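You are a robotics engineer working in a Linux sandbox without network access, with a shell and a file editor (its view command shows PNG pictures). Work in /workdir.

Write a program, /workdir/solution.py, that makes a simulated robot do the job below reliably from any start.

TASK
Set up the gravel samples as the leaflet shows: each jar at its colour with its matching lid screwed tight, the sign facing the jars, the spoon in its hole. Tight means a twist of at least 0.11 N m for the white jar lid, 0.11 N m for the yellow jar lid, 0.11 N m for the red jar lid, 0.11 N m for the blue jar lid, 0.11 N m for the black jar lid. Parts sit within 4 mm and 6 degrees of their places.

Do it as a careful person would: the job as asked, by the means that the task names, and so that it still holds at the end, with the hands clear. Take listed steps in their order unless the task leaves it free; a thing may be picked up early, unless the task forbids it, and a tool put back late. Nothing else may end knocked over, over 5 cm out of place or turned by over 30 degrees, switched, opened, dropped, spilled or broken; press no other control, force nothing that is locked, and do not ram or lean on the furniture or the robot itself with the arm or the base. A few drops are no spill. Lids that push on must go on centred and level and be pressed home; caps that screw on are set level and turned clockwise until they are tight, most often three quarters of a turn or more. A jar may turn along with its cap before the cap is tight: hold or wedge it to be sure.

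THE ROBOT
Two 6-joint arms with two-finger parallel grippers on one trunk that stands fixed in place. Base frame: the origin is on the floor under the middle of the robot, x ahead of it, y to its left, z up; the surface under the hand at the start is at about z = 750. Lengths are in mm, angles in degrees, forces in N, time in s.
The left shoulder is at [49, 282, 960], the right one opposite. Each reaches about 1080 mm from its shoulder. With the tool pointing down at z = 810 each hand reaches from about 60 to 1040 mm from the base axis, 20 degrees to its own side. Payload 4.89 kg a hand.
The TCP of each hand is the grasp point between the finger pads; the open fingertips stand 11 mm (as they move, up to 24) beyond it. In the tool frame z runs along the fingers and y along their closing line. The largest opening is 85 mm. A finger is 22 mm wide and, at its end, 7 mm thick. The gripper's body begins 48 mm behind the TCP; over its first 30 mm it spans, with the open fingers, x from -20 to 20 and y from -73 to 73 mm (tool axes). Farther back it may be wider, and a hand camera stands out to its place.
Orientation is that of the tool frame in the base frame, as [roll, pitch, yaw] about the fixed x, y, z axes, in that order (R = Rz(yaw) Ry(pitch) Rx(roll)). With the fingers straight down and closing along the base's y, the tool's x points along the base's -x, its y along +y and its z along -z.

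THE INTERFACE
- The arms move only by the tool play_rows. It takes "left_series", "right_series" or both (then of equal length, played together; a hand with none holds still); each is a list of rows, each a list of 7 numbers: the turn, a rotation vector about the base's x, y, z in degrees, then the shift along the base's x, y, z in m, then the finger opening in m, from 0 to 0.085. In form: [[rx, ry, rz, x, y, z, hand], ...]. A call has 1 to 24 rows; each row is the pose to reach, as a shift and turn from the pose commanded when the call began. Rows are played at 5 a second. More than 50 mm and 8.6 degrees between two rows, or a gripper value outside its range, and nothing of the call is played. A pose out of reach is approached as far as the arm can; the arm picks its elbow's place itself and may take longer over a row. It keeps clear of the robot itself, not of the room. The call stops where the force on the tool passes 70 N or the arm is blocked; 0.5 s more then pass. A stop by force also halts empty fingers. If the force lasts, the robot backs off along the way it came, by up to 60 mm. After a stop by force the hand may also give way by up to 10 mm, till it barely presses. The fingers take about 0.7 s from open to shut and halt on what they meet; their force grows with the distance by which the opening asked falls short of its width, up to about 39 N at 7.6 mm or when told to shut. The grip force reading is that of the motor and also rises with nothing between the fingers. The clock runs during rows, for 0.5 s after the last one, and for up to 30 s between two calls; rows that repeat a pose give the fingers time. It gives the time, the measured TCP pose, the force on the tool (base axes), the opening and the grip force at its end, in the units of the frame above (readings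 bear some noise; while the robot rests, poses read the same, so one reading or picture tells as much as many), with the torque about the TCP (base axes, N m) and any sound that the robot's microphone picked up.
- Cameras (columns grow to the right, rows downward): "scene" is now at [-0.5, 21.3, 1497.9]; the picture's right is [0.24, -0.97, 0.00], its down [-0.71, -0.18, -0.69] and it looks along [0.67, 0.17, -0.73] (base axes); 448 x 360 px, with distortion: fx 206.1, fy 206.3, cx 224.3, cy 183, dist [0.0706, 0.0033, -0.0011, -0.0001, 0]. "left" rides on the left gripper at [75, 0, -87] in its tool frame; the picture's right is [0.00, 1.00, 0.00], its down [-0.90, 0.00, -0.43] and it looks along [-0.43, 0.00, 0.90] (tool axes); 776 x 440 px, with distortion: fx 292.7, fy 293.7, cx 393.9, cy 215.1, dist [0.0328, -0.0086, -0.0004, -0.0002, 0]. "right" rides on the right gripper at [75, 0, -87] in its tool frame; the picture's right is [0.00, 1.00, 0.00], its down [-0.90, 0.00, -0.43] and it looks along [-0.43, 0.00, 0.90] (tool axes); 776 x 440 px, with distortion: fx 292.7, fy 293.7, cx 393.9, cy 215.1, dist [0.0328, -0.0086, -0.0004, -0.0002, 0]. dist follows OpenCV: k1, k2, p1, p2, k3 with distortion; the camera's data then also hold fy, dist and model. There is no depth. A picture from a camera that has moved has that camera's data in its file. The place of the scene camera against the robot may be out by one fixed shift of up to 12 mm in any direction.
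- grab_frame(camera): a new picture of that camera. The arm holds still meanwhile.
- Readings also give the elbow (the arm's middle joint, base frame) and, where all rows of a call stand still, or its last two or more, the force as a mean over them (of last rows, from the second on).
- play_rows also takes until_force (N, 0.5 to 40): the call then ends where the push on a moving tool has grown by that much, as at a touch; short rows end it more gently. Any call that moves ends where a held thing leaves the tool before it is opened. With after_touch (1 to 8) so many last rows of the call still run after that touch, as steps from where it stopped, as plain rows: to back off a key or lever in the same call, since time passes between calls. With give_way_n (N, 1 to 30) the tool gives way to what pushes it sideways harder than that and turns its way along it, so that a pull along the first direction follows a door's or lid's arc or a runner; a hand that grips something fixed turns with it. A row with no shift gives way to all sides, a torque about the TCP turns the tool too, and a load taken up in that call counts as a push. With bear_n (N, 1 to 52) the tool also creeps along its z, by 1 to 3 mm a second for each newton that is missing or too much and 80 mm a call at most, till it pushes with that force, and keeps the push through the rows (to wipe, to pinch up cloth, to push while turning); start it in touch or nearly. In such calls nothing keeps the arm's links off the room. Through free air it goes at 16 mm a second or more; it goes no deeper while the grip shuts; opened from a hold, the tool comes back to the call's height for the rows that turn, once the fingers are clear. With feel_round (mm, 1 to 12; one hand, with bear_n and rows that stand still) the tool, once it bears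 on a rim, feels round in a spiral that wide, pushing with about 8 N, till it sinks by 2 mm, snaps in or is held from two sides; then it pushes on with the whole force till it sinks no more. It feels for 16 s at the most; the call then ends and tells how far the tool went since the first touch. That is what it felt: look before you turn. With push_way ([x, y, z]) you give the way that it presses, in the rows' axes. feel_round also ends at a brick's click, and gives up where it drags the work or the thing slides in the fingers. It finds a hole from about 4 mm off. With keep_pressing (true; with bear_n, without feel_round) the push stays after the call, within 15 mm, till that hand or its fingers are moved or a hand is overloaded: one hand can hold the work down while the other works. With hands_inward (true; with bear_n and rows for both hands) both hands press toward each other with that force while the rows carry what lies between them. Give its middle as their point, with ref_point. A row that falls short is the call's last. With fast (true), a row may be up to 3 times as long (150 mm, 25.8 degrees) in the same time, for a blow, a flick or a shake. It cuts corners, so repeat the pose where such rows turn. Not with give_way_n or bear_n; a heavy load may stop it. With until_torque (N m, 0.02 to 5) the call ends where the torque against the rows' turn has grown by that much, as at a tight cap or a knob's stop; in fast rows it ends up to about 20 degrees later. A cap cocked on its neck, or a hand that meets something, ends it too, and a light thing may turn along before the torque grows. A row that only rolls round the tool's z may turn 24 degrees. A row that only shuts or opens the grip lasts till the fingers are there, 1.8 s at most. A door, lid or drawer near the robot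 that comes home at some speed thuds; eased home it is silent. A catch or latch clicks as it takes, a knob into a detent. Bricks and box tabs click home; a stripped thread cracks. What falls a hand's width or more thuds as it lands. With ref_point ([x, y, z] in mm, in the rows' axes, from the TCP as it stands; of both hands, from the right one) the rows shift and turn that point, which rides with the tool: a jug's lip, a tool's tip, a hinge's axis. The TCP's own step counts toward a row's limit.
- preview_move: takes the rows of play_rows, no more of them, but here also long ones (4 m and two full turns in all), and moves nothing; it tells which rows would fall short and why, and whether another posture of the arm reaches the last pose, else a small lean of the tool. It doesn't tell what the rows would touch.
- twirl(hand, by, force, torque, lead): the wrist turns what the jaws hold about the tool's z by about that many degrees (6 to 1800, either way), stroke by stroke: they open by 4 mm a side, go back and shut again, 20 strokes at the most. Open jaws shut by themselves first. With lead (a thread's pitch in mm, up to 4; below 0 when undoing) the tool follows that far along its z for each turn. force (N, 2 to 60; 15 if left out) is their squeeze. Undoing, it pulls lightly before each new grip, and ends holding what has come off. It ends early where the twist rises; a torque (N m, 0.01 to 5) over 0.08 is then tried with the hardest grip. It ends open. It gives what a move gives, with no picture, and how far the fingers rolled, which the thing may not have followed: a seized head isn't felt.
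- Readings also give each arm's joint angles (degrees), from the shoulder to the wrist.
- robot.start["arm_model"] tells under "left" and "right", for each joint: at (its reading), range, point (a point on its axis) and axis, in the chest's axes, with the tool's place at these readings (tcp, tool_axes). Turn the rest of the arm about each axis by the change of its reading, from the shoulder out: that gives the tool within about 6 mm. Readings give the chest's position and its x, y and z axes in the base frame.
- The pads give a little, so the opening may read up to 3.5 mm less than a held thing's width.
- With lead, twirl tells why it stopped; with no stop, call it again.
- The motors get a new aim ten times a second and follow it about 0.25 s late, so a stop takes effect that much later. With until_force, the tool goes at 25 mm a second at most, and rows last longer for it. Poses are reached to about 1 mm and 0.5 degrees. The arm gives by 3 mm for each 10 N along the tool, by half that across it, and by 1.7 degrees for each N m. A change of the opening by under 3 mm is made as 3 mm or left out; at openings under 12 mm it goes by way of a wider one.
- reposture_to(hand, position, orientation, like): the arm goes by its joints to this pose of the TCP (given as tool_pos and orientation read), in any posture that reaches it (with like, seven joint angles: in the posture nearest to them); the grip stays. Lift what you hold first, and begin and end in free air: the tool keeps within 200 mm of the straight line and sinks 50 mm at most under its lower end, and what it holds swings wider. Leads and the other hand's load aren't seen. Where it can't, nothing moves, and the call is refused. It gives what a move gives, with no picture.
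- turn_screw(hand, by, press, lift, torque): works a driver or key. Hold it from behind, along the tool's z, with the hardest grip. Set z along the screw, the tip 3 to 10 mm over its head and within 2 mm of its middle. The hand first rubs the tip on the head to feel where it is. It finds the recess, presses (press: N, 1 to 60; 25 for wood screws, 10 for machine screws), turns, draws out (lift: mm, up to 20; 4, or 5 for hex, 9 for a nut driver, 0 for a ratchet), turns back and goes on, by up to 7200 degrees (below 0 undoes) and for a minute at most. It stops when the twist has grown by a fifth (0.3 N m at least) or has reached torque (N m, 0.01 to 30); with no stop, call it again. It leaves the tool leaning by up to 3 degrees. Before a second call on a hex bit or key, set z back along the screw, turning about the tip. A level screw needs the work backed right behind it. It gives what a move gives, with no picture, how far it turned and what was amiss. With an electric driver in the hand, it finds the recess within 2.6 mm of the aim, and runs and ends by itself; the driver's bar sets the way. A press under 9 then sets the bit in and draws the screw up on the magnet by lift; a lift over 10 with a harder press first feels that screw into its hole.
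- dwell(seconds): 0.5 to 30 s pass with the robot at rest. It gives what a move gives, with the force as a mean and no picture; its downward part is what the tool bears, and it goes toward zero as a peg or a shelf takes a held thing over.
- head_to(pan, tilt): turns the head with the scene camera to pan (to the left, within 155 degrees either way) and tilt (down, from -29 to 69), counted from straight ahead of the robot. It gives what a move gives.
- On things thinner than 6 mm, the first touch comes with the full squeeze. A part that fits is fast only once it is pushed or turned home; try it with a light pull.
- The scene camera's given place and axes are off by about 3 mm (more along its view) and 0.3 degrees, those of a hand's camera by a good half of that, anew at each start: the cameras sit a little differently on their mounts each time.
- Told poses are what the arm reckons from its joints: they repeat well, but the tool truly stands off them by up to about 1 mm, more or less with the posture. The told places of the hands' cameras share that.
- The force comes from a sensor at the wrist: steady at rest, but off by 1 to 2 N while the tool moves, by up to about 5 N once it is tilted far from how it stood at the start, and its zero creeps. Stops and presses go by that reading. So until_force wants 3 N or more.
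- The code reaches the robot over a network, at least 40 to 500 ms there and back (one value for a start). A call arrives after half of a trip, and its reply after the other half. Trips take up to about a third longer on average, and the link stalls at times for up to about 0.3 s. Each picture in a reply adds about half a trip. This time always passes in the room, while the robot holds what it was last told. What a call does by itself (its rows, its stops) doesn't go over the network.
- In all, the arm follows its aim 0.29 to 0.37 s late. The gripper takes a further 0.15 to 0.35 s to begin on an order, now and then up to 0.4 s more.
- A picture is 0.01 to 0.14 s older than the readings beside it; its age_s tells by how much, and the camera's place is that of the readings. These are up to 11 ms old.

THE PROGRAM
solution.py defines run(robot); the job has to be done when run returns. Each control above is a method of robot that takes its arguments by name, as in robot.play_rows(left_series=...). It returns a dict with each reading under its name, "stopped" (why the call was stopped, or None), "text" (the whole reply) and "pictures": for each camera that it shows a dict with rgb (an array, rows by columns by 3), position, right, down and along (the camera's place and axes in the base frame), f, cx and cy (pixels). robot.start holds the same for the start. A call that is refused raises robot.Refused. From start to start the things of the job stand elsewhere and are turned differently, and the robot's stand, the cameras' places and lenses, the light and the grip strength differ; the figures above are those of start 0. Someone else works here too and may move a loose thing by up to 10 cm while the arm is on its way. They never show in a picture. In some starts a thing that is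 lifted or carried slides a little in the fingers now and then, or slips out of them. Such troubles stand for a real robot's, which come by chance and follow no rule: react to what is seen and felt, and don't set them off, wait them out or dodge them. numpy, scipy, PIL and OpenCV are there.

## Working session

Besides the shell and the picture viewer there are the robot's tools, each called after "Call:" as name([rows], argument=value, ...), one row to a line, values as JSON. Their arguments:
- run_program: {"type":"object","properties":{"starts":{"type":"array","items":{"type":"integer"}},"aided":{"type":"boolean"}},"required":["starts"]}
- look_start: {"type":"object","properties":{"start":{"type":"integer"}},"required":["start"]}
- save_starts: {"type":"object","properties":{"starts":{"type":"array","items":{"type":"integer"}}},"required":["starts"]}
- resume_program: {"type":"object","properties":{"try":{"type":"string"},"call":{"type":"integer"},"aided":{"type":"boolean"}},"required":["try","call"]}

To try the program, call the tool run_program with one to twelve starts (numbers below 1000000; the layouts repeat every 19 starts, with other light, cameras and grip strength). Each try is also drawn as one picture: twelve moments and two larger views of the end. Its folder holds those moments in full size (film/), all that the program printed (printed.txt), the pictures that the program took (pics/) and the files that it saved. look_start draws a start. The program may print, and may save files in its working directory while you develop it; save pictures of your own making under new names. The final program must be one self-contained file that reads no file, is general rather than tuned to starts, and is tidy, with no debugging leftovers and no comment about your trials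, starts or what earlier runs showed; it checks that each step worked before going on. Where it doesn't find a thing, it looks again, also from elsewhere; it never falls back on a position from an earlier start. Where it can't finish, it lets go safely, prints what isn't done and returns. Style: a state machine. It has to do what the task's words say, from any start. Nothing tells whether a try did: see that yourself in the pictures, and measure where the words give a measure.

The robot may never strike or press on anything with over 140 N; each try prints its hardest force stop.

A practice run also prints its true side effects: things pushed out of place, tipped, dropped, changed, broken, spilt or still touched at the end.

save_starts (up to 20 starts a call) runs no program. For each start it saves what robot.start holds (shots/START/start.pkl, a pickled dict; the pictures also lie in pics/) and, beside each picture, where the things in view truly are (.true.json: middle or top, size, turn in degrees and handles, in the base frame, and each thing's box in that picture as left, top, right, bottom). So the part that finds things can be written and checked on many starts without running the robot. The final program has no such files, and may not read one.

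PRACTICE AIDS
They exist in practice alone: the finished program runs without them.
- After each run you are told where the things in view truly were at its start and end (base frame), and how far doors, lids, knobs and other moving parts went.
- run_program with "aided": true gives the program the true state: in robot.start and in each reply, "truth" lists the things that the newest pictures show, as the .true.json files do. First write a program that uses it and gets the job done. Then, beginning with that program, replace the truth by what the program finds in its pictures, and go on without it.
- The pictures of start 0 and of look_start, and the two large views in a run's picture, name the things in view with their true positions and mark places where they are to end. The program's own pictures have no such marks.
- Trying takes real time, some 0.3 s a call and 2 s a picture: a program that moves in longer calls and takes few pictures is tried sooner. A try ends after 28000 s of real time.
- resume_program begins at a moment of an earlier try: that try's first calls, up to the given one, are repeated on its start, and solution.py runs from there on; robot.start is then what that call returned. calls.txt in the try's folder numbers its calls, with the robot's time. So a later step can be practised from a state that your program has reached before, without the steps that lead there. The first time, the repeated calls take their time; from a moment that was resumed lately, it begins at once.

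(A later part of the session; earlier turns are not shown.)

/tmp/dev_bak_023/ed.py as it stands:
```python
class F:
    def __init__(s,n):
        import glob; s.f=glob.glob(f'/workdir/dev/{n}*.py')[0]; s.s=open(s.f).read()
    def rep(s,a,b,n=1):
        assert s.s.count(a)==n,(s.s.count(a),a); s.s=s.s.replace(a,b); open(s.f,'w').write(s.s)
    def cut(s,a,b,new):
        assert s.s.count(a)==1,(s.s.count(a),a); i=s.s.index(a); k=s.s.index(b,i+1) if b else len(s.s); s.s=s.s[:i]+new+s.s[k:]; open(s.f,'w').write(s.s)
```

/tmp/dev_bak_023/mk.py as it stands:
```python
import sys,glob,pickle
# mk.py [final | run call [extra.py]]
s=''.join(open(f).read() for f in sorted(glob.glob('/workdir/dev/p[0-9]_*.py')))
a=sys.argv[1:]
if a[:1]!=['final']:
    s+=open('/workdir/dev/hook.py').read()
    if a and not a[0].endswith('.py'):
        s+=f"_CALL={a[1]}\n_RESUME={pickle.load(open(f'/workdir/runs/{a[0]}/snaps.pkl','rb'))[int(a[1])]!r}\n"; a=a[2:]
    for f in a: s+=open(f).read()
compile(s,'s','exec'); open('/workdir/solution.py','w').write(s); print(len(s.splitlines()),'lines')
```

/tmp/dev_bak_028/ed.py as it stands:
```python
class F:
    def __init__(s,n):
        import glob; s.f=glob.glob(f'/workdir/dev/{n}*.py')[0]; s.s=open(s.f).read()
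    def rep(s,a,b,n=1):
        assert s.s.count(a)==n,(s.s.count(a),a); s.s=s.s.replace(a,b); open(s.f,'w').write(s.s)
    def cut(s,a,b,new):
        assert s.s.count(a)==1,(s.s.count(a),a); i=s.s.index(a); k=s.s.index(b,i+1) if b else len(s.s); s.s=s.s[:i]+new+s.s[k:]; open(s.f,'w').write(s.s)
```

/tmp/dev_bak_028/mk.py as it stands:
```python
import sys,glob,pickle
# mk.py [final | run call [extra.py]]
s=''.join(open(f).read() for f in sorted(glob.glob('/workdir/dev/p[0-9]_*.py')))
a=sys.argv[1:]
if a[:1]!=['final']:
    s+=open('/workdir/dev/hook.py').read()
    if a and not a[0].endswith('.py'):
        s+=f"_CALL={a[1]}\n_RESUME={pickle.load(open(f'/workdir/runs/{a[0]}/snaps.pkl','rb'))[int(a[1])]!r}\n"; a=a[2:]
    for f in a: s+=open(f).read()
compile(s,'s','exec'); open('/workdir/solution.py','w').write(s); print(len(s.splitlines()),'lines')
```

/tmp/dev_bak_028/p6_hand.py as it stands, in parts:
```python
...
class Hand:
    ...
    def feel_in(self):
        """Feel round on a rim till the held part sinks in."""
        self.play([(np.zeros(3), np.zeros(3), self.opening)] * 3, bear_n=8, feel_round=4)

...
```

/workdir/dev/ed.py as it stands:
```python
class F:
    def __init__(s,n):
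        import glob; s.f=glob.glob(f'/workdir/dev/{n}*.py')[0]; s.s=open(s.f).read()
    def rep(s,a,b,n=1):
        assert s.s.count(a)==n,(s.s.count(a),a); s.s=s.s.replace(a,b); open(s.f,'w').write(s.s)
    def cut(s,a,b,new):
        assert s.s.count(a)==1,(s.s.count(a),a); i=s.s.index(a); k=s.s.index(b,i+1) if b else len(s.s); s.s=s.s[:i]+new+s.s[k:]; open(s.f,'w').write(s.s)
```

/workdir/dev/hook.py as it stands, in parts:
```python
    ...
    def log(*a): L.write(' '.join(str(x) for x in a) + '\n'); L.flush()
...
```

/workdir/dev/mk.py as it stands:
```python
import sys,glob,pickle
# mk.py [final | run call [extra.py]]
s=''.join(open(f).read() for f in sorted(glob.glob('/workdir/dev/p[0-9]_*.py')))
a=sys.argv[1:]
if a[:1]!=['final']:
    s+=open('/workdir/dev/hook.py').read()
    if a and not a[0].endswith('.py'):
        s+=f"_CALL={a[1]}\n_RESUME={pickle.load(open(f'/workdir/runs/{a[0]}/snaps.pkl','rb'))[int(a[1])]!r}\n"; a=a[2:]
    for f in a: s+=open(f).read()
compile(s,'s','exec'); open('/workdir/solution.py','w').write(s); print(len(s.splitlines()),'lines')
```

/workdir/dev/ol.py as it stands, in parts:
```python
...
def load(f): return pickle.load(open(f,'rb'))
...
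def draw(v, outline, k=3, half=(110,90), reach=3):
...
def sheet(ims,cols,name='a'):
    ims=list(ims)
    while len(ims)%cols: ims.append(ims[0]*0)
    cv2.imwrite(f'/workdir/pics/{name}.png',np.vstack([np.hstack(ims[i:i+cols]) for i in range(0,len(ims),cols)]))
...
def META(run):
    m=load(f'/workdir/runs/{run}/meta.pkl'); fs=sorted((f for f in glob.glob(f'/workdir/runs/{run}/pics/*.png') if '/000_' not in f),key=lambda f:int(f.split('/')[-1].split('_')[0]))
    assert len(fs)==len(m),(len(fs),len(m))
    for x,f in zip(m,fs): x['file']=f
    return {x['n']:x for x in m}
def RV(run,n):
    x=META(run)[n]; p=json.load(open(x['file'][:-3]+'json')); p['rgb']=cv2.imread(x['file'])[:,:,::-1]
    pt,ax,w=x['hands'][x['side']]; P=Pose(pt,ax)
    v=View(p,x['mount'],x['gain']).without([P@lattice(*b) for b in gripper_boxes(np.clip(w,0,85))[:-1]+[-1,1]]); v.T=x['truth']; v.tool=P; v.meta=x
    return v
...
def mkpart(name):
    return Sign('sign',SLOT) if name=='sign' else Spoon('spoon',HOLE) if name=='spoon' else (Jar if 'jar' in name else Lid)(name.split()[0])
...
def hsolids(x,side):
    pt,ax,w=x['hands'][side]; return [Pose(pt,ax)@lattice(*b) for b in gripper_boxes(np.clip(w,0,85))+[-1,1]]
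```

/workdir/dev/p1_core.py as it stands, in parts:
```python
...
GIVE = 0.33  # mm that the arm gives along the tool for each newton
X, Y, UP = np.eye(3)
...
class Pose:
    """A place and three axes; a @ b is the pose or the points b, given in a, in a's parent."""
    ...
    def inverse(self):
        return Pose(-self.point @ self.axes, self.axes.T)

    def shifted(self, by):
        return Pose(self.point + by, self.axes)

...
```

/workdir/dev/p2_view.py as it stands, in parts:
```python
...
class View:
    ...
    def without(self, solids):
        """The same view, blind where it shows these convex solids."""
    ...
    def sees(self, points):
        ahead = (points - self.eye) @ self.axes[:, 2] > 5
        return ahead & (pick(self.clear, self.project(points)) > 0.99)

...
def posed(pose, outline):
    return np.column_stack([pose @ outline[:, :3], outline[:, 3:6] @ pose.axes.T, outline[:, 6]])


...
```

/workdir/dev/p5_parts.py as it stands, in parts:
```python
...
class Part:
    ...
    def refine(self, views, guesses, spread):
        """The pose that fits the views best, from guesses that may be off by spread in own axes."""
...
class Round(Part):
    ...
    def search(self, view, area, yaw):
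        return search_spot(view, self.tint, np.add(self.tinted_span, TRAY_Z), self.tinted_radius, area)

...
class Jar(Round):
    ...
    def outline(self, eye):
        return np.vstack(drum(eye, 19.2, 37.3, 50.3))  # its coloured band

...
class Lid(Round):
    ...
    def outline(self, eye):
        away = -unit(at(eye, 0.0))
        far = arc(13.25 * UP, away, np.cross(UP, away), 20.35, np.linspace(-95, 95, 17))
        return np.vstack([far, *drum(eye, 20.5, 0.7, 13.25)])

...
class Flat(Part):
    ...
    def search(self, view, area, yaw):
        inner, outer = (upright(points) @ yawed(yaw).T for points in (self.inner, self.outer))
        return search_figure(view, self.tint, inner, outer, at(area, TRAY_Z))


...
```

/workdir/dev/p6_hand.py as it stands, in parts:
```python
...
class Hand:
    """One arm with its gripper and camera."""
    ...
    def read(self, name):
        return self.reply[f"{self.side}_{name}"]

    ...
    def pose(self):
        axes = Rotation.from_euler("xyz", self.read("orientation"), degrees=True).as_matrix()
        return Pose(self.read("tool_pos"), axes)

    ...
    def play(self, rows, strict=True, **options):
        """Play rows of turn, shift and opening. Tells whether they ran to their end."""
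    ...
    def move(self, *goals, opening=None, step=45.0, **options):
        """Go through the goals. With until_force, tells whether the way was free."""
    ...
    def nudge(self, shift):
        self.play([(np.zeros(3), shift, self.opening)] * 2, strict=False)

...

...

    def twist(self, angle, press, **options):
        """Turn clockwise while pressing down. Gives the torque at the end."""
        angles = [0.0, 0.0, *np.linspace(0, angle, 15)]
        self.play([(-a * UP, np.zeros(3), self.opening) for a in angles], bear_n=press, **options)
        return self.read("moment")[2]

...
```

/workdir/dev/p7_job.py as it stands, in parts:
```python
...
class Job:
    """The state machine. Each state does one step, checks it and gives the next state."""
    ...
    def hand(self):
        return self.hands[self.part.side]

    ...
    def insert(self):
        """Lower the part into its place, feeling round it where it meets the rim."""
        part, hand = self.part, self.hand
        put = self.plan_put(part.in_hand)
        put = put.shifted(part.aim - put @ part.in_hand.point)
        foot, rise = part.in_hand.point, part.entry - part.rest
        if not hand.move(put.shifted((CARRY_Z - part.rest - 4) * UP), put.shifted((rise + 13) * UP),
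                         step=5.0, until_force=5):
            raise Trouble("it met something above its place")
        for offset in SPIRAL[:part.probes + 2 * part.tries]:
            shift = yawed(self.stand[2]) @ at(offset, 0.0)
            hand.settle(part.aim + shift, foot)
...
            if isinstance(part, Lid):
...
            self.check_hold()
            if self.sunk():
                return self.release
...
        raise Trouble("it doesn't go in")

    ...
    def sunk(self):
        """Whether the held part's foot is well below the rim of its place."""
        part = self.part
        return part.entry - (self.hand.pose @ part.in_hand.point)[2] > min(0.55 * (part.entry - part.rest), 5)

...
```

```bash
cd /workdir; python3 - <<'E'
exec(open('dev/ed.py').read())
f=F('p6')
f.cut('''    def feel_in(self):''','''    def twist(''','''    def press(self, force, **options):
        """Push on along the tool with that force."""
        self.play([(np.zeros(3), np.zeros(3), self.opening)] * (3 if options else 6), bear_n=force, **options)

''')
f=F('p7')
f.rep('''            start = hand.pose
            hand.move(start.shifted(-(rise + 19) * UP), step=2.0, until_force=4)
            if isinstance(part, Jar) and not self.sunk():
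                hand.feel_in()
''','''            hand.move(hand.pose.shifted(-(rise + 19) * UP), step=2.0, until_force=4)
            if isinstance(part, Lid):
                hand.press(12)
            if isinstance(part, Round) and not self.sunk():
                hand.press(8, feel_round=4)
''')
f.rep('''hand.nudge((start.point[2] - hand.pose.point[2] + GIVE * hand.read("force")[2]) * UP)''','''hand.nudge((11 + GIVE * hand.read("force")[2]) * UP)''')
E
cat > dev/x_off.py <<'E'

_OFF=dict(white=(0,1.0),yellow=(3,0),red=(0,-4),blue=(-3.5,0),black=(3.5,3.5))
_ins=Job.insert
def _insert(j):
    if isinstance(j.part,Lid) and not j.part.tries: j.part.aim=j.part.aim+[*_OFF[j.part.colour],0]
    globals()['_J']=j
    return _ins(j)
Job.insert=_insert
def _rel(tag):
    j=_J; j.robot.grab_frame(camera='left'); c=j.part.colour; a,b=_T[c+' gravel jar'],_T[c+' jar lid']
    _log('REL',c,tag,'jarz',a['centre'][2],np.subtract(b['centre'],a['centre']),'tilt',b['tilt'],'foot',j.part.in_hand and round((j.hand.pose@j.part.in_hand.point)[2],1))
_pr=Hand.press
def _press(h,f,**o):
    _rel('before'); _pr(h,f,**o); _rel(f'after {f} {o}')
Hand.press=_press
def _screw(j):
    _rel('released'); j.part.done=True
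    return j.choose if j.part.colour!='black' else None
Job.screw=_screw
E
python3 dev/mk.py 029_start57 131 dev/x_off.py; grep -B9 "842.6 *\].*TOUCH" runs/029_start58/log.txt | sed 's/  */ /g' | cut -c1-170
```

```text
1563 lines
 248 look right
 249 look left
 STAND met 0.97 [718.8 -59.2 -90. ] err [-0.2 -0.2 -0. ]
 STAND met 0.90 [717.5 -58.7 -90. ] err [-1.5 0.3 0. ]
 FIT red lid 1 met 0.53 [713.7 -59.7 854.7] d [0.2 0.6 2. ] [ 0. -0. 0.] err [-0.3 -0.7 -2.3] tilt 1
 FIT red lid 34 met 0.77 [711.4 -58.4 856.6] d [-2.3 -0.2 3.8] [ 0. 0. -0.] err [-2.6 0.6 -0.4] tilt 1
 FIT red jar 1 met 0.73 [711.6 -58.1 793. ] d [-0.5 0.1 -0. ] [-0. -0. -0.] err [-2.4 -0.1 -0. ] tilt 0
== insert red lid call 249 t543.1
 250 t549.4 r 3r [-0.1 0. 0. 0.1 0.3 -8.8 30. ] {'until_force': 5} > [714.4 -58.5 861.2] [179.7 -0.3 -50. ] F [-0.1 -0.3 0.4] M [0.07, -0.01, 0.0] w 40.3 26.2 
 251 t552.6 r 12r [ 0. -0. 0. 0. 0. -23.5 30. ] {'until_force': 4} > [714.1 -58.8 842.6] [179.7 -0.3 -50. ] F [ 0.6 -0.6 2. ] M [0.09, 0.1, 0.0] w 40.3 26.0 stopped in ro
```

Call:
resume_program(try="029_start57", call=131, aided=true)

```text
start 57: the program ran to its end; ended at 451 s after 121 calls; force stops 0; side effects: none; picture: runs/033_start57/film.png
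truly, at the start (base frame, mm): wooden sample stand middle [695.0, 45.0, 764.0], turned -4.0 degrees; white gravel jar middle [728.0, 270.0, 789.0], turned -85.0 degrees; yellow gravel jar middle [592.0, 394.0, 789.0], turned -85.0 degrees; red gravel jar middle [660.0, 332.0, 789.0], turned -85.0 degrees; blue gravel jar middle [605.0, 258.0, 789.0], turned -85.0 degrees; black gravel jar middle [715.0, 406.0, 789.0], turned -85.0 degrees; gravel sign middle [751.0, -150.0, 816.0], turned -90.0 degrees; green sample spoon middle [745.0, -252.0, 806.0], turned -90.0 degrees; white jar lid middle [602.0, -170.0, 761.0], turned -90.0 degrees; yellow jar lid middle [602.0, -238.0, 761.0], turned -90.0 degrees; red jar lid middle [670.0, -205.0, 761.0], turned -90.0 degrees; blue jar lid middle [670.0, -130.0, 761.0], turned -90.0 degrees; black jar lid middle [602.0, -102.0, 761.0], turned -90.0 degrees; jar tray middle [660.0, 332.0, 756.0], turned -85.0 degrees; lid tray middle [670.0, -170.0, 760.0], turned -90.0 degrees; gravel sample leaflet middle [960.0, 205.0, 883.0], turned -90.0 degrees
truly, at the end (base frame, mm): wooden sample stand middle [665.0, 81.0, 764.0], turned -87.0 degrees; white gravel jar middle [655.0, 177.0, 793.0], turned -88.0 degrees; yellow gravel jar middle [657.0, 128.0, 793.0], turned -86.0 degrees; red gravel jar middle [659.0, 81.0, 793.0], turned -91.0 degrees; blue gravel jar middle [660.0, 34.0, 793.0], turned -86.0 degrees; black gravel jar middle [663.0, -14.0, 793.0], turned -83.0 degrees; gravel sign middle [751.0, -150.0, 816.0], turned -90.0 degrees; green sample spoon middle [745.0, -252.0, 806.0], turned -90.0 degrees; white jar lid middle [655.0, 177.0, 829.0], turned 12.0 degrees; yellow jar lid middle [657.0, 128.0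, 829.0], turned 12.0 degrees; red jar lid middle [659.0, 81.0, 829.0], turned -63.0 degrees; blue jar lid middle [814.0, -39.0, 757.0], turned -175.0 degrees; black jar lid middle [596.0, -1.0, 757.0], turned 142.0 degrees; lid tray middle [670.0, -170.0, 760.0], turned -90.0 degrees; gravel sample leaflet middle [960.0, 205.0, 883.0], turned -90.0 degrees; jar tray middle [660.0, 332.0, 756.0], turned -85.0 degrees
truly, parts that move: tare key slides from 0 (shut) to 2 (open) mm: -0 at the start, -0 to -0 on the way, -0 at the end; on/off key slides from 0 (shut) to 2 (open) mm: -0 at the start, -0 to -0 on the way, -0 at the end
t 450.7 calls 252 cpu 13
```

```bash
cd /workdir; r=$(ls -d runs/* | tail -1); grep "REL\|!!\|feel_round.*>" $r/log.txt | sed 's/  */ /g' | cut -c1-330
```

```text
REL white before jarz 793.0 [ 0. 1. 40.] tilt 2 foot 825.9
REL white after 12 {} jarz 793.0 [ 0. 0. 36.] tilt 0 foot 822.2
REL white released jarz 793.0 [ 0. 0. 36.] tilt 0 foot None
REL yellow before jarz 793.0 [ 4. 0. 42.] tilt 0 foot 827.9
REL yellow after 12 {} jarz 793.0 [ 4. -1. 40.] tilt 7 foot 825.1
REL yellow released jarz 793.0 [ 0. 0. 36.] tilt 0 foot None
REL red before jarz 793.0 [ 1. -3. 41.] tilt 2 foot 827.7
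REL red after 12 {} jarz 793.0 [ 2. -3. 38.] tilt 9 foot 824.3
REL red released jarz 793.0 [ 0. 0. 36.] tilt 0 foot None
REL blue before jarz 793.0 [-3. 1. 42.] tilt 3 foot 827.7
REL blue after 12 {} jarz 793.0 [-2. 1. 38.] tilt 10 foot 824.2
REL blue released jarz 793.0 [154. -73. -36.] tilt 180 foot None
REL black before jarz 793.0 [ 3. 3. 42.] tilt 1 foot 827.6
REL black after 12 {} jarz 793.0 [ 4. 4. 41.] tilt 2 foot 827.0
REL black before jarz 793.0 [ 4. 4. 41.] tilt 2 foot 827.0
 241 t439.4 r 3r [ 0. 0. 0. 0. 0. 0. 30.] {'bear_n': 8, 'feel_round': 4} > [666.9 -10.2 850. ] [179.6 -0.5 -47.2] F [ 1. -1.9 6.9] M [-0.19, 0.06, 0.05] w 40.8 26.2 the right tool went since the first touch: [0.7, -0.6, -0.6]
REL black after 8 {'feel_round': 4} jarz 793.0 [ 6. 2. 42.] tilt 3 foot 826.4
REL black before jarz 793.0 [ 4. 1. 41.] tilt 3 foot 826.1
REL black after 12 {} jarz 793.0 [ 4. 1. 41.] tilt 3 foot 825.3
REL black released jarz 793.0 [-67. 13. -36.] tilt 180 foot None
```

```bash
cd /workdir; cat > dev/t32.py <<'E'
exec(open('dev/ol.py').read())
import re,sys
F=[];E=[]
for r in sorted(glob.glob(sys.argv[1])):
    L=open(r+'/log.txt').read().split('\n'); S=load(r+'/snaps.pkl')
    for i,l in enumerate(L):
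        m=re.match(r'== release (\w+) lid call (\d+)',l)
        if m:
            s=pickle.loads(S[int(m[2])]); ih=Pose(*s['parts'][s['part']]['in_hand']); a=re.search(r'> \[(.*?)\] \[(.*?)\]',L[i-1])
            P=Pose(np.array(a[1].split(),float),Rotation.from_euler('xyz',np.array(a[2].split(),float),degrees=True).as_matrix())
            F.append(((P@ih.point)[2],r[5:],m[1]))
        if re.match(r'== insert \w+ lid',l):
            k=i-1
            while not L[k].startswith('=='): k-=1
            fits=[(x.split()[2],float(re.search(r'met ([\d.]+)',x)[1]),np.array(re.search(r'err \[(.*?)\]',x)[1].split(),float)) for x in L[k:i] if 'FIT' in x]
            lid=[f for f in fits if f[0]=='lid']; b=lid[-1] if lid[-1][1]>lid[0][1]+.15 else lid[0]; j=fits[-1]
            E.append((np.linalg.norm((b[2]-j[2])[:2]),r[5:],l.split()[2],b[1],j[1],(b[2]-j[2])[:2]))
F.sort(); print(len(F),np.percentile([f[0] for f in F],[0,5,50,95,100])); print([(round(f[0],1),*f[1:]) for f in F[-8:]+F[:4]])
E.sort(key=lambda e:e[0]); print(np.percentile([e[0] for e in E],[50,90,95,99])); [print('%.1f'%e[0],*e[1:]) for e in E[-12:]]
E
python3 dev/t32.py 'runs/02[0289]_start*'
```

```text
236 [821.51 822.02 822.48 823.06 825.51]
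[(np.float64(823.3), '029_start61', 'white'), (np.float64(823.6), '022_start32', 'white'), (np.float64(824.8), '028_start48', 'white'), (np.float64(825.2), '029_start57', 'white'), (np.float64(825.2), '022_start32', 'black'), (np.float64(825.5), '020_start23', 'white'), (np.float64(825.5), '029_start51', 'blue'), (np.float64(825.5), '020_start21', 'white'), (np.float64(821.5), '029_start58', 'blue'), (np.float64(821.6), '028_start39', 'white'), (np.float64(821.8), '029_start53', 'yellow'), (np.float64(821.8), '020_start22', 'black')]
[0.57 1.1  1.22 1.91]
1.3 020_start19 blue 0.81 0.71 [-1.1  0.6]
1.3 020_start14 red 0.83 0.73 [-0.9  0.9]
1.3 022_start28 yellow 0.82 0.54 [-0.2  1.3]
1.3 028_start38 yellow 0.7 0.42 [1.3 0.3]
1.4 028_start41 blue 0.87 0.75 [0.7 1.2]
1.4 020_start16 yellow 0.87 0.65 [1.1 0.9]
1.4 028_start39 white 0.72 0.56 [-0.9  1.1]
1.5 029_start53 yellow 0.62 0.41 [ 1.4 -0.5]
1.6 029_start57 white 0.5 0.53 [ 1.  -1.3]
2.1 029_start57 white 0.58 0.42 [-0.1 -2.1]
2.9 020_start23 white 0.71 0.54 [ 2.9 -0.3]
6.8 029_start57 white 0.63 0.14 [ 0.4 -6.8]
```

```bash
cd /workdir; cat > dev/t33.py <<'E'
exec(open('dev/ol.py').read())
ims=[]
for r in ('020_start23','029_start57','020_start21'):
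    M=META(r); a,b=[n for n in M if M[n]['state']=='align' and M[n]['part']=='white lid'][:2]
    x=M[a]; own=RV(r,a); oth=RV(r,b).without(hsolids(x,x['side'])); lid,jar=mkpart('white lid'),mkpart('white jar')
    L=open(f'runs/{r}/log.txt').read().split('\n'); i=next(i for i,l in enumerate(L) if l.startswith(f'  {b} look'))
    print(r,*[' '.join(l.split())[:150] for l in L[i+1:i+11] if 'FIT' in l or 'STAND' in l or 'TOUCH' in l],sep='\n')
    pl=Pose(np.array(oth.T['white jar lid']['centre'])-6.75*UP); pj=Pose(np.array(oth.T['white gravel jar']['centre'])-35*UP)
    for v in (own,oth):
        p1,m1=lid.refine([v],[pl],(2,2,.3,0,0,0)); vv=v.without([p1@lid.solid]); p2,m2=jar.refine([vv],[pj],(2,2,0,0,0,0))
        print('   ',p1.point-pl.point,'%.2f'%m1,p2.point-pj.point,'%.2f'%m2)
        o=posed(p2,jar.outline(p2.inverse()@v.eye)); o[:,6]*=vv.sees(o[:,:3])
        ims.append(draw(v,np.vstack([posed(p1,lid.outline(p1.inverse()@v.eye)),o]),*((3,(75,90)) if v is own else (5,(45,54)))))
sheet(ims[::2]+ims[1::2],3)
E
python3 dev/t33.py
```

```text
020_start23
STAND met 1.00 [771.3 96. -90. ] err [-0.7 0. -0. ]
STAND met 0.49 [770.8 96.3 -90. ] err [-1.2 0.3 0. ]
FIT white lid 1 met 0.71 [767. 192. 852.7] d [ 0.1 0.3 -0.7] [ 0. -0.1 0. ] err [1. 1. 0.7] tilt 0
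FIT white lid 34 met 0.71 [767. 192. 852.7] d [ 0.1 0.3 -0.7] [ 0. -0.1 0. ] err [1. 1. 0.7] tilt 0
FIT white jar 1 met 0.54 [764.1 192.3 793. ] d [ 0. -0.6 0. ] [ 0. 0. -0.] err [-1.9 1.3 0. ] tilt 0
161 t331.8 r 12r [ 0. 0. 0. 0. 0. -23.5 30. ] {'until_force': 4} > [765.2 192.3 850.8] [-179.9 9.7 -109.8] F [0.6 0.7 0.1] M [-0.07, 0.04, 0.01] w 40.
    [1.09 1.32 0.32] 0.85 [ 0.68  0.79 -0.  ] 0.71
    [-0.23 -0.48 -0.01] 0.40 [-1.5   0.16 -0.  ] 0.88
029_start57
STAND met 0.93 [665.1 83.3 -87.4] err [ 0.1 2.3 -0.4]
STAND met 0.40 [664.6 82.1 -87.4] err [-0.4 1.1 -0.4]
FIT white lid 1 met 0.58 [658.6 176.9 852. ] d [ 1.7 0.8 -0.5] [-0. -0. -0.] err [ 0.6 0.9 -1. ] tilt 0
FIT white lid 34 met 0.63 [659.3 176.6 852.8] d [2.9 1.1 0.3] [ 0. -4. 0.] err [ 1.3 0.6 -0.2] tilt 0
FIT white jar 1 met 0.42 [654.7 179. 793. ] d [-0. -0. -0.] [ 0. -0. -0.] err [ 0.7 3. -0. ] tilt 0
146 t288.4 r 12r [ 0. 0. 0. 0. 0. -23.5 30. ] {'until_force': 4} > [652.9 179.6 850.5] [-179.8 0.2 -47.8] F [ 0.2 -0.2 0.2] M [0.06, 0.03, 0.02] w 40.
    [ 1.28  0.45 -0.04] 0.73 [ 1.65  1.54 -0.  ] 0.44
    [-0.7   2.3  -0.03] 0.41 [ 0.13  2.73 -0.  ] 0.82
020_start21
STAND met 0.93 [673.7 -47.9 -90.1] err [ 1.7 0.1 -0.1]
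STAND met 0.55 [673.5 -48.7 -90.1] err [ 1.5 -0.7 -0.1]
FIT white lid 1 met 0.60 [669. 47.4 852.3] d [ 0.6 -0.1 -0.5] [-0. -0. -0.] err [ 0. 0.4 -0.7] tilt 0
FIT white lid 34 met 0.75 [668.9 47.3 851.5] d [ 0.1 -0.2 -1.3] [ 0. 4. -0.] err [-0.1 0.3 -1.5] tilt 0
FIT white jar 1 met 0.56 [667.3 47. 793. ] d [ 0.4 -0.3 -0. ] [0. 0. 0.] err [ 0.3 -0. -0. ] tilt 0
146 t363.8 r 12r [ 0. 0. 0. 0. 0. -23.5 30. ] {'until_force': 4} > [666.9 48.1 850.4] [179.9 -0.1 -50. ] F [-0.4 -1.2 -0.4] M [0.15, -0.02, 0.01] w 40
    [ 0.57 -0.36  0.16] 0.65 [ 0.29 -0.22  0.  ] 0.58
    [-1.03  1.25 -0.06] 0.60 [0.44 1.22 0.  ] 0.79
```

View /workdir/pics/a.png

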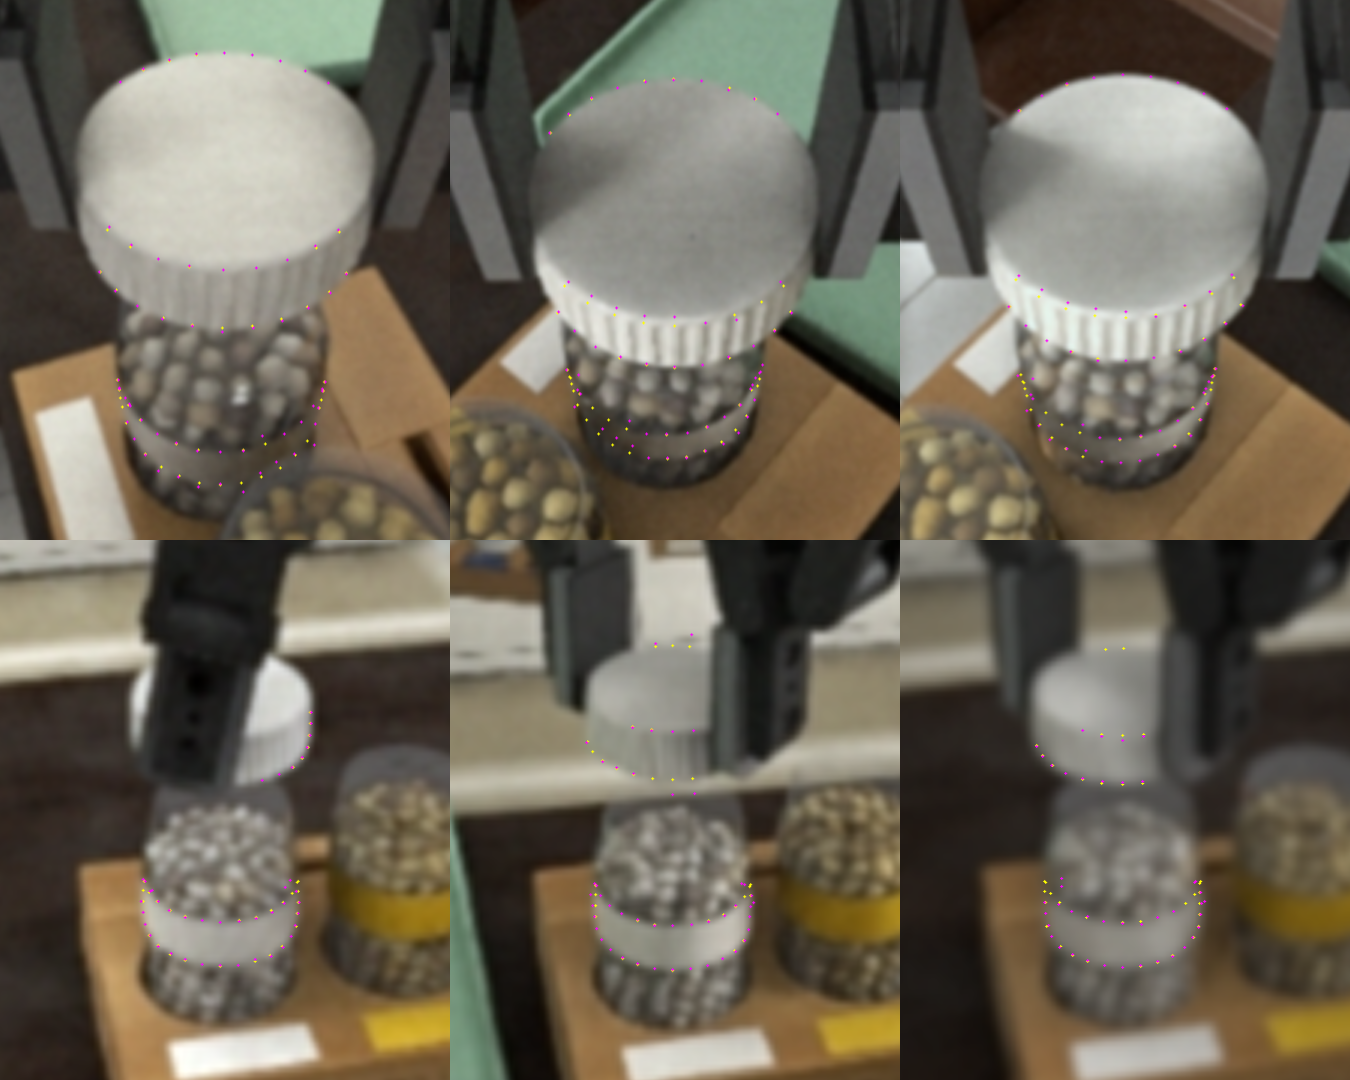

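```bash
cd /workdir; for r in runs/02[0289]_start*; do grep -n "left the tool" $r/log.txt | grep -v '!!' | while IFS=: read n rest; do echo "## $r"; sed -n "$((n-2)),$((n))p" $r/log.txt | sed 's/  */ /g' | cut -c1-150; sed -n "$((n+1)),$((n+45))p" $r/log.txt | grep -m1 "FIT.* 37 " | sed 's/  */ /g' | cut -c1-150; done; done
```

```text
## runs/020_start14
 247 t506.0 r 10r [ 0. 0. 0. 0. 0. -19.5 22. ] {'until_force': 4} > [713.5 85.7 859.8] [179.8 0. 8.3] F [-0.4 0.8 0. ] M [-0.11, -0.03, -0.01] w 22.1 
 248 t511.4 r 17r [ -0. -0. -280. 0. 0. 0. 22.] {'bear_n': 15, 'until_torque': 0.135} > [714.4 84.8 856.7] [179.7 0. 88.4] F [-1. -3.2 17.3] M [-0.18,
 249 t512.4 r 2r [ 0. 0. 0. 0. 0. 17.6 22. ] > [712.9 85.8 865.8] [179.7 0. 88.4] F [ 0.3 -0.1 -0.7] M [0.04, 0.04, -0.02] w 22.1 0.1 stopped in row 2
 FIT black lid 37 met 0.90 [751.3 -51.1 760.8] d [ 0.4 -1.3 0. ] [-0. -0. -0.] err [-0.7 0.9 -0.2] tilt 0
## runs/020_start19
 198 t485.2 r 17r [ -0. -0. -280. 0. 0. 0. 22.] {'bear_n': 35, 'until_torque': 0.135} > [661.1 132.6 855.5] [179.3 -0.1 101.2] F [ 0.2 -0.2 4.6] M [0.
 199 t487.2 r 13r [ -0. -0. -40. 0. 0. 0. 22.] {'bear_n': 50, 'until_torque': 0.18} > [662.4 133.2 856.4] [179.5 -0.1 100.2] F [-3. -1.9 5. ] M [0.01,
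 200 t488.2 r 2r [ 0. 0. 0. 0. 0. 11.5 22. ] > [663. 133.3 859.7] [179.2 -0.1 100.2] F [-0.1 0.3 0.2] M [-0.05, -0.01, 0.02] w 21.8 0.1 stopped in row
 FIT red lid 37 met 0.98 [ 670.6 -204.7 760.7] d [ 0.5 0.4 -0. ] [-0. 0. 0.] err [ 0.6 0.3 -0.3] tilt 0
## runs/020_start21
 284 t694.1 r 10r [ 0. 0. 0. 0. 0. -19. 22.] {'until_force': 4} > [ 669. -145.1 859.8] [179.9 0. -7. ] F [ 0.1 -0.2 0.9] M [0.02, 0.03, 0.01] w 22.4 0
 285 t698.6 r 17r [ -0. -0. -280. 0. 0. 0. 22.] {'bear_n': 15, 'until_torque': 0.135} > [ 668.8 -144.2 857.2] [179.9 -0.2 72.9] F [-2.7 0.6 14.1] M [0
 286 t699.9 r 2r [ 0. 0. 0. 0. 0. 16.1 22. ] > [ 668.7 -144.5 866.5] [-180. -0.2 72.9] F [ 0. -0.2 -0.8] M [0.01, -0.01, 0.0] w 22.4 0.0 stopped in ro
 FIT sign 37 met 0.62 [ 833.7 -277.6 816.5] d [0.5 2.5 0. ] [ 2. -0.6 0. ] err [ 1.7 -0.6 0.5] tilt 4
## runs/020_start22
 17 t43.1 r 7r [ 0.1 0.1 -0.1 0.6 -0. -25.7 80. ] {'until_force': 5} > [897.7 -10.8 781.1] [-179.9 8.1 -159. ] F [0.2 0.2 0.1] M [-0.03, 0.03, 0.0] w 
 18 t45.3 r 3r [ 0. 0. 0. 0. 0. 0. 45.] > [897.7 -10.9 781.2] [-179.9 8.1 -159. ] F [0.4 0.6 0.2] M [-0.28, -0.14, 0.07] w 55.5 20.8 
 19 t47.2 r 4r [ 0.1 0.1 -0.1 -0.5 0.1 29.8 45. ] > [897.3 -10.9 811.6] [-179.9 8.1 -159. ] F [-0.2 0.2 0.2] M [-0.02, -0.03, -0.02] w 45.1 0.0 stoppe
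## runs/020_start23
 219 t455.4 l 10r [ 0. 0. 0. 0. 0. -19. 22.] {'until_force': 4} > [767.1 144.6 859.9] [179.9 0.1 -31.3] F [0.5 0.1 0.4] M [0.0, 0.04, 0.03] w 22.4 0.1
 220 t459.6 l 17r [ -0. -0. -280. 0. 0. 0. 22.] {'bear_n': 15, 'until_torque': 0.135} > [766.7 145.2 857.1] [-179.7 0. 49. ] F [-5.1 1.8 14. ] M [0.08
 221 t460.7 l 2r [ 0. 0. 0. 0. 0. 16. 22.] > [767.3 144.8 866.2] [-179.9 0. 48.9] F [ 0.5 0.1 -0.6] M [0.0, 0.06, 0.0] w 22.4 0.1 stopped in row 2 (le
 FIT red lid 37 met 0.98 [ 866.3 -190.5 760.8] d [ 0.9 -1. 0. ] [-0. -0. 0.] err [ 0.3 0.5 -0.2] tilt 0
## runs/022_start27
 18 t47.9 l 3r [ 0. 0. 0. 0. 0. 0. 45.] > [785. 149.6 781.5] [-179.9 -0.2 22.4] F [-1. -0.9 0.8] M [0.18, -0.16, 0.01] w 55.9 41.3 
 MOVED wooden sample stand [788.0, 151.0, 764.0] -> [791.0, 151.0, 764.0] -68.0 -> -67.0 tilt 0
 19 t49.4 l 4r [-0.2 0.1 -0.2 0.3 -0.2 29.5 45. ] > [785.5 149.3 810.2] [-179.8 -0.1 22.4] F [-0.5 -0.1 -0.2] M [0.03, -0.07, 0.0] w 45.1 0.1 stopped 
 FIT black jar 37 met 0.80 [823.9 486.4 789. ] d [-0.3 -6.7 -0. ] [-0. 0. -0.] err [-4.1 0.4 -0. ] tilt 0
## runs/022_start27
 321 t648.3 r 10r [ 0. 0. 0. 0. 0. -19.5 22. ] {'until_force': 4} > [661.6 35. 860.1] [-179.9 0.1 2.1] F [-1. 0.8 1.2] M [-0.12, -0.12, 0.02] w 22.3 0
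 322 t653.1 r 17r [ -0. -0. -255. 0. 0. 0. 22.] {'bear_n': 15, 'until_torque': 0.135} > [663.4 35.7 857.9] [179.7 0. 107. ] F [-0.6 1.3 14.7] M [-0.26
 323 t654.0 r 2r [ 0. 0. 0. 0. 0. 16.4 22. ] > [661.8 34.5 866.5] [180. 0. 107.] F [-0.2 1.2 -0.1] M [-0.18, -0.03, 0.01] w 18.5 0.1 stopped in row 2 
 FIT sign 37 met 0.64 [ 844. -104.3 816.5] d [-0.2 2.3 0. ] [ 1.1 -0.3 -0.2] err [ 1. -1.3 0.5] tilt 4
## runs/022_start28
 180 t381.8 r 10r [ 0. 0. 0. 0. 0. -19. 22.] {'until_force': 4} > [710.6 126.9 859.6] [-180. 0. 5.9] F [-0.1 0.6 2.3] M [-0.1, -0.03, 0.01] w 22.0 0.2
 181 t387.3 r 17r [ -0. -0. -255. 0. 0. 0. 22.] {'bear_n': 15, 'until_torque': 0.135} > [711.6 126.6 857.4] [179.6 0.1 111.1] F [-0.4 -1.2 15.6] M [-0
 182 t388.3 r 2r [ 0. 0. 0. 0. 0. 16.8 22. ] > [710.9 126.6 866.7] [-180. 0.1 111.1] F [0.2 0. 1. ] M [0.0, 0.02, 0.01] w 22.0 0.0 stopped in row 2 (r
 FIT red lid 37 met 0.98 [ 819.1 -206.6 760.8] d [-1. 0.4 0. ] [-0. -0. 0.] err [-0.9 -1.6 -0.2] tilt 0
## runs/022_start28
 287 t622.6 r 4r [ 0. 0. 0. 0. 0. 25. 0.] > [ 902.7 -151.6 892.6] [179.7 9.7 -90.9] F [ 0.4 -0.3 1.7] M [-0.01, 0.06, -0.01] w 2.8 18.4 
== carry sign call 287 t622.6
 288 t624.5 r 18r [ 0.3 -0.3 0.4 -150.2 231.1 67.4 0. ] > [ 902.1 -152.1 984.4] [179.8 10.1 -90.9] F [0. 0.2 2. ] M [-0.12, 0.0, 0.02] w 0.0 18.5 stop
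 FIT sign 37 met 0.72 [ 906.4 -153.4 816.5] d [-0.6 0.9 -0. ] [ 0.2 0. -0.1] err [-1.6 -1.4 0.5] tilt 6
## runs/022_start32
 167 t357.4 l 17r [ -0. -0. -255. 0. 0. 0. 22.] {'bear_n': 30, 'until_torque': 0.135} > [720.3 217.1 855.1] [179.7 -0.1 74.2] F [-3.2 2.1 28.1] M [-0.
 168 t361.0 l 17r [ -0. -0. -55. 0. 0. 0. 22.] {'bear_n': 48, 'until_torque': 0.18} > [721.8 216.4 854.9] [179.4 -0.2 48.2] F [-1.7 0.7 8. ] M [-0.1, 
 169 t361.7 l 2r [ 0. 0. 0. 0. 0. 13. 22.] > [722.4 216.9 862. ] [179.5 -0.1 48. ] F [-0.2 0.8 -1. ] M [-0.12, -0.03, -0.02] w 22.3 0.1 stopped in row
 FIT yellow lid 37 met 0.78 [ 738.7 -116.2 760.8] d [0.1 0.1 0. ] [0. 0. 0.] err [ 1.7 0.8 -0.2] tilt 0
## runs/022_start33
 160 t342.8 l 10r [ 0. 0. 0. 0. 0. -19.3 22. ] {'until_force': 4} > [715.5 225.3 859.8] [179.8 -0.1 -30.4] F [-0.5 0. 1.2] M [0.0, -0.02, 0.01] w 22.0
 161 t348.1 l 17r [ -0. -0. -255. 0. 0. 0. 22.] {'bear_n': 15, 'until_torque': 0.135} > [715.5 225.3 856.8] [179.8 -0.3 74.8] F [-1.6 1. 12.2] M [0.04
 162 t349.1 l 2r [ 0. 0. 0. 0. 0. 15.1 22. ] > [715.5 225.1 865.5] [-179.7 -0.2 74.8] F [0. 0. 0.] M [-0.01, 0.01, -0.01] w 22.4 0.0 stopped in row 2 
 FIT yellow lid 37 met 0.92 [ 752.7 -188.3 760.8] d [-0.3 -0.8 0. ] [ 0. 0. -0.] err [ 0.7 -0.3 -0.2] tilt 0
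## runs/022_start35
 167 t357.6 r 17r [ -0. -0. -55. 0. 0. 0. 22.] {'bear_n': 48, 'until_torque': 0.18} > [559.4 116.2 820.7] [179.5 -0.4 79.3] F [-0.5 -0.4 4.8] M [-0.02
 168 t358.8 r 2r [ 0. 0. 0. 0. 0. 11.4 22. ] > [559.8 116.2 833.9] [179.4 -0.5 79.6] F [-2.5 -1.6 8.6] M [-0.02, -0.09, -0.02] w 76.3 4.7 
 169 t359.8 r 6r [ 0. 0. 0. 0. 0. 50. 22.] > [559.5 115.9 854.3] [179.5 -0.4 79.6] F [-0.3 0. -0.5] M [-0.01, -0.05, -0.01] w 28.7 1.6 stopped in row 
 FIT yellow lid 37 met 0.94 [ 585.2 -299.9 760.7] d [ 0.2 -0.7 -0. ] [-0. -0. -0.] err [-0.8 1.1 -0.3] tilt 0
## runs/022_start35
 199 t432.7 r 17r [ -0. -0. -55. 0. 0. 0. 22.] {'bear_n': 48, 'until_torque': 0.18} > [560.3 69.2 820.3] [179.4 -0.9 72. ] F [-1.6 -1.5 5.7] M [-0.03,
 200 t434.5 r 2r [ 0. 0. 0. 0. 0. 11.8 22. ] > [560.6 69.1 835.1] [179.4 -1.1 72.1] F [ 0.3 -1.4 9.4] M [-0.03, -0.06, -0.01] w 78.0 6.2 
 201 t435.7 r 6r [ 0. 0. 0. 0. 0. 50. 22.] > [560.3 69.2 856. ] [179.4 -1. 72.1] F [-0.1 -0.4 0. ] M [0.06, -0.02, -0.01] w 40.2 1.9 stopped in row 4 
 FIT red lid 37 met 0.98 [ 653.1 -267. 760.8] d [ 0.3 -0.5 0. ] [-0. 0. 0.] err [-0.9 1. -0.2] tilt 0
## runs/022_start35
 257 t545.5 r 10r [ 0. 0. 0. 0. 0. -18.7 22. ] {'until_force': 4} > [559.1 -26.9 859.7] [179.9 -0.2 1.2] F [-0.4 -0.1 1. ] M [0.02, -0.07, 0.0] w 22.0
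 258 t550.5 r 17r [ -0. -0. -255. 0. 0. 0. 22.] {'bear_n': 15, 'until_torque': 0.135} > [560.5 -27.9 857.6] [179.7 0.2 106.2] F [-1.5 -4.2 15.1] M [-0
 259 t551.5 r 2r [ 0. 0. 0. 0. 0. 16.6 22. ] > [558.7 -27.4 867.3] [179.7 -0.3 106.2] F [-0.9 -0.2 -0.3] M [0.03, -0.12, -0.02] w 16.4 1.2 stopped in 
 FIT black lid 37 met 0.86 [ 584.6 -163.9 760.8] d [ 1.9 -1. 0. ] [-0. -0. 0.] err [-1.4 1.1 -0.2] tilt 0
## runs/022_start36
 220 t465.8 r 17r [ -0. -0. -255. 0. 0. 0. 22.] {'bear_n': 30, 'until_torque': 0.135} > [618.6 -90.9 854.7] [179.9 -0.3 98.5] F [-6.5 1.4 27.9] M [0.0
 221 t467.4 r 17r [ -0. -0. -55. 0. 0. 0. 22.] {'bear_n': 48, 'until_torque': 0.18} > [619.8 -90.6 854.8] [-179.8 -0.4 97.5] F [ 0.2 -1.1 4. ] M [0.07
 222 t468.1 r 2r [ 0. 0. 0. 0. 0. 11. 22.] > [619.4 -90.7 863.8] [-179.9 -0.3 97.6] F [-0.2 0. -1.4] M [0.0, -0.03, 0.01] w 24.8 0.0 stops so far: 1, 
 FIT blue lid 37 met 0.94 [ 702.1 -303.7 760.7] d [-0.6 -0.5 -0. ] [-0. 0. -0.] err [ 1.1 -1.7 -0.3] tilt 0
## runs/028_start40
 79 t208.0 l 4r [ 0. 0. 0. 0. 0. 25. 25.] > [746. 168. 837.9] [-180. -0.2 86.1] F [ 0.4 0.4 -2. ] M [-0.04, 0.07, -0.01] w 37.6 40.7 
== carry blue jar call 79 t208.0
 80 t209.7 l 18r [ -0.2 0. 4.2 -79.5 -265.4 67.7 25. ] > [746.8 167.9 920.1] [179.9 -0.2 86.1] F [ 0.4 0.7 -0.4] M [-0.08, 0.06, -0.02] w 25.2 0.0 sto
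 FIT blue jar 37 met 0.54 [748.9 170.5 789. ] d [-4. 1.5 -0. ] [-0. 0. -0.] err [-1.1 1.5 -0. ] tilt 0
## runs/028_start46
 17 t46.6 l 7r [ 0.2 -0. -0. 0.2 -0.3 -25.9 80. ] {'until_force': 5} > [783.5 147.1 781.5] [179.8 -0.3 22.1] F [-1.5 -0.2 0.2] M [0.05, -0.21, 0.01] w
 18 t48.5 l 3r [ 0. 0. 0. 0. 0. 0. 45.] > [783.6 146.7 781.6] [-180. -0.3 22.1] F [-2.2 -1. 0.6] M [0.23, -0.12, 0.05] w 55.6 41.3 
 19 t49.9 l 4r [-0.1 0.3 -0. -0.1 0.3 29.4 45. ] > [783.4 146.8 811.5] [179.8 0.2 22.1] F [-0.2 -0.3 -0.5] M [0.06, -0.03, -0.03] w 45.2 0.1 stopped i
 FIT black jar 37 met 0.88 [834. 486.3 789. ] d [-0.5 5.8 0. ] [-0. -0. 0.] err [6. 0.3 0. ] tilt 0
## runs/029_start58
 18 t50.5 r 3r [ 0. 0. 0. 0. 0. 0. 45.] > [853.6 -48.3 781.2] [ 179.8 0. -176.2] F [0.5 0. 0. ] M [0.11, 0.24, 0.01] w 56.0 28.0 
 MOVED wooden sample stand [849.0, -49.0, 764.0] -> [846.0, -49.0, 764.0] 94.0 -> 93.0 tilt 0
 19 t52.3 r 4r [-0.2 -0. 0.2 -0.1 -0. 29.8 45. ] > [853.7 -48.2 811.2] [ 179.9 -0.1 -176.2] F [ 0.1 -0.2 0.2] M [0.04, 0.01, -0.02] w 45.1 0.1 stopped
 FIT black jar 37 met 0.88 [873.4 296.4 789. ] d [-1.5 -2.3 -0. ] [ 0. -0. 0.] err [-2.6 1.4 -0. ] tilt 0
## runs/029_start58
 107 t246.1 l 4r [ 0. 0. 0. 0. 0. 25. 25.] > [814.5 224.9 838.7] [-179.9 0.3 90.7] F [ 0.2 0. -1.1] M [0.01, 0.02, -0.02] w 38.1 28.1 
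== carry red jar call 107 t246.1
 108 t247.9 l 19r [ 0.3 -0.1 -0.2 -103.6 -284.3 66.8 25. ] > [811.6 216.2 930.5] [-179.9 0.2 90.8] F [-0.2 0.4 0.4] M [-0.06, -0.02, 0.0] w 24.9 0.1 s
 FIT red jar 37 met 0.36 [810.9 225.3 789. ] d [-0.8 -1. 0. ] [ 0. -0. -0.] err [-1.1 -0.7 0. ] tilt 0
## runs/029_start60
 122 t256.5 l 4r [ 0. 0. 0. 0. 0. 25. 25.] > [881.4 202.5 837.4] [-179.9 0. 89.8] F [-0.5 -0.2 -1.1] M [0.03, -0.08, -0.02] w 38.1 28.6 
== carry white jar call 122 t256.5
 123 t258.6 l 15r [ 0. -0.1 0.6 -162.3 -123.9 67.2 25. ] > [828.6 162.9 929. ] [-180. 0. 89.8] F [-0.1 0.1 0. ] M [0.01, -0.03, 0.0] w 24.8 0.1 heard:
 FIT white jar 37 met 0.71 [878.8 201.6 789. ] d [-1.5 -4.7 -0. ] [-0. -0. -0.] err [-1.2 -0.4 -0. ] tilt 0
```

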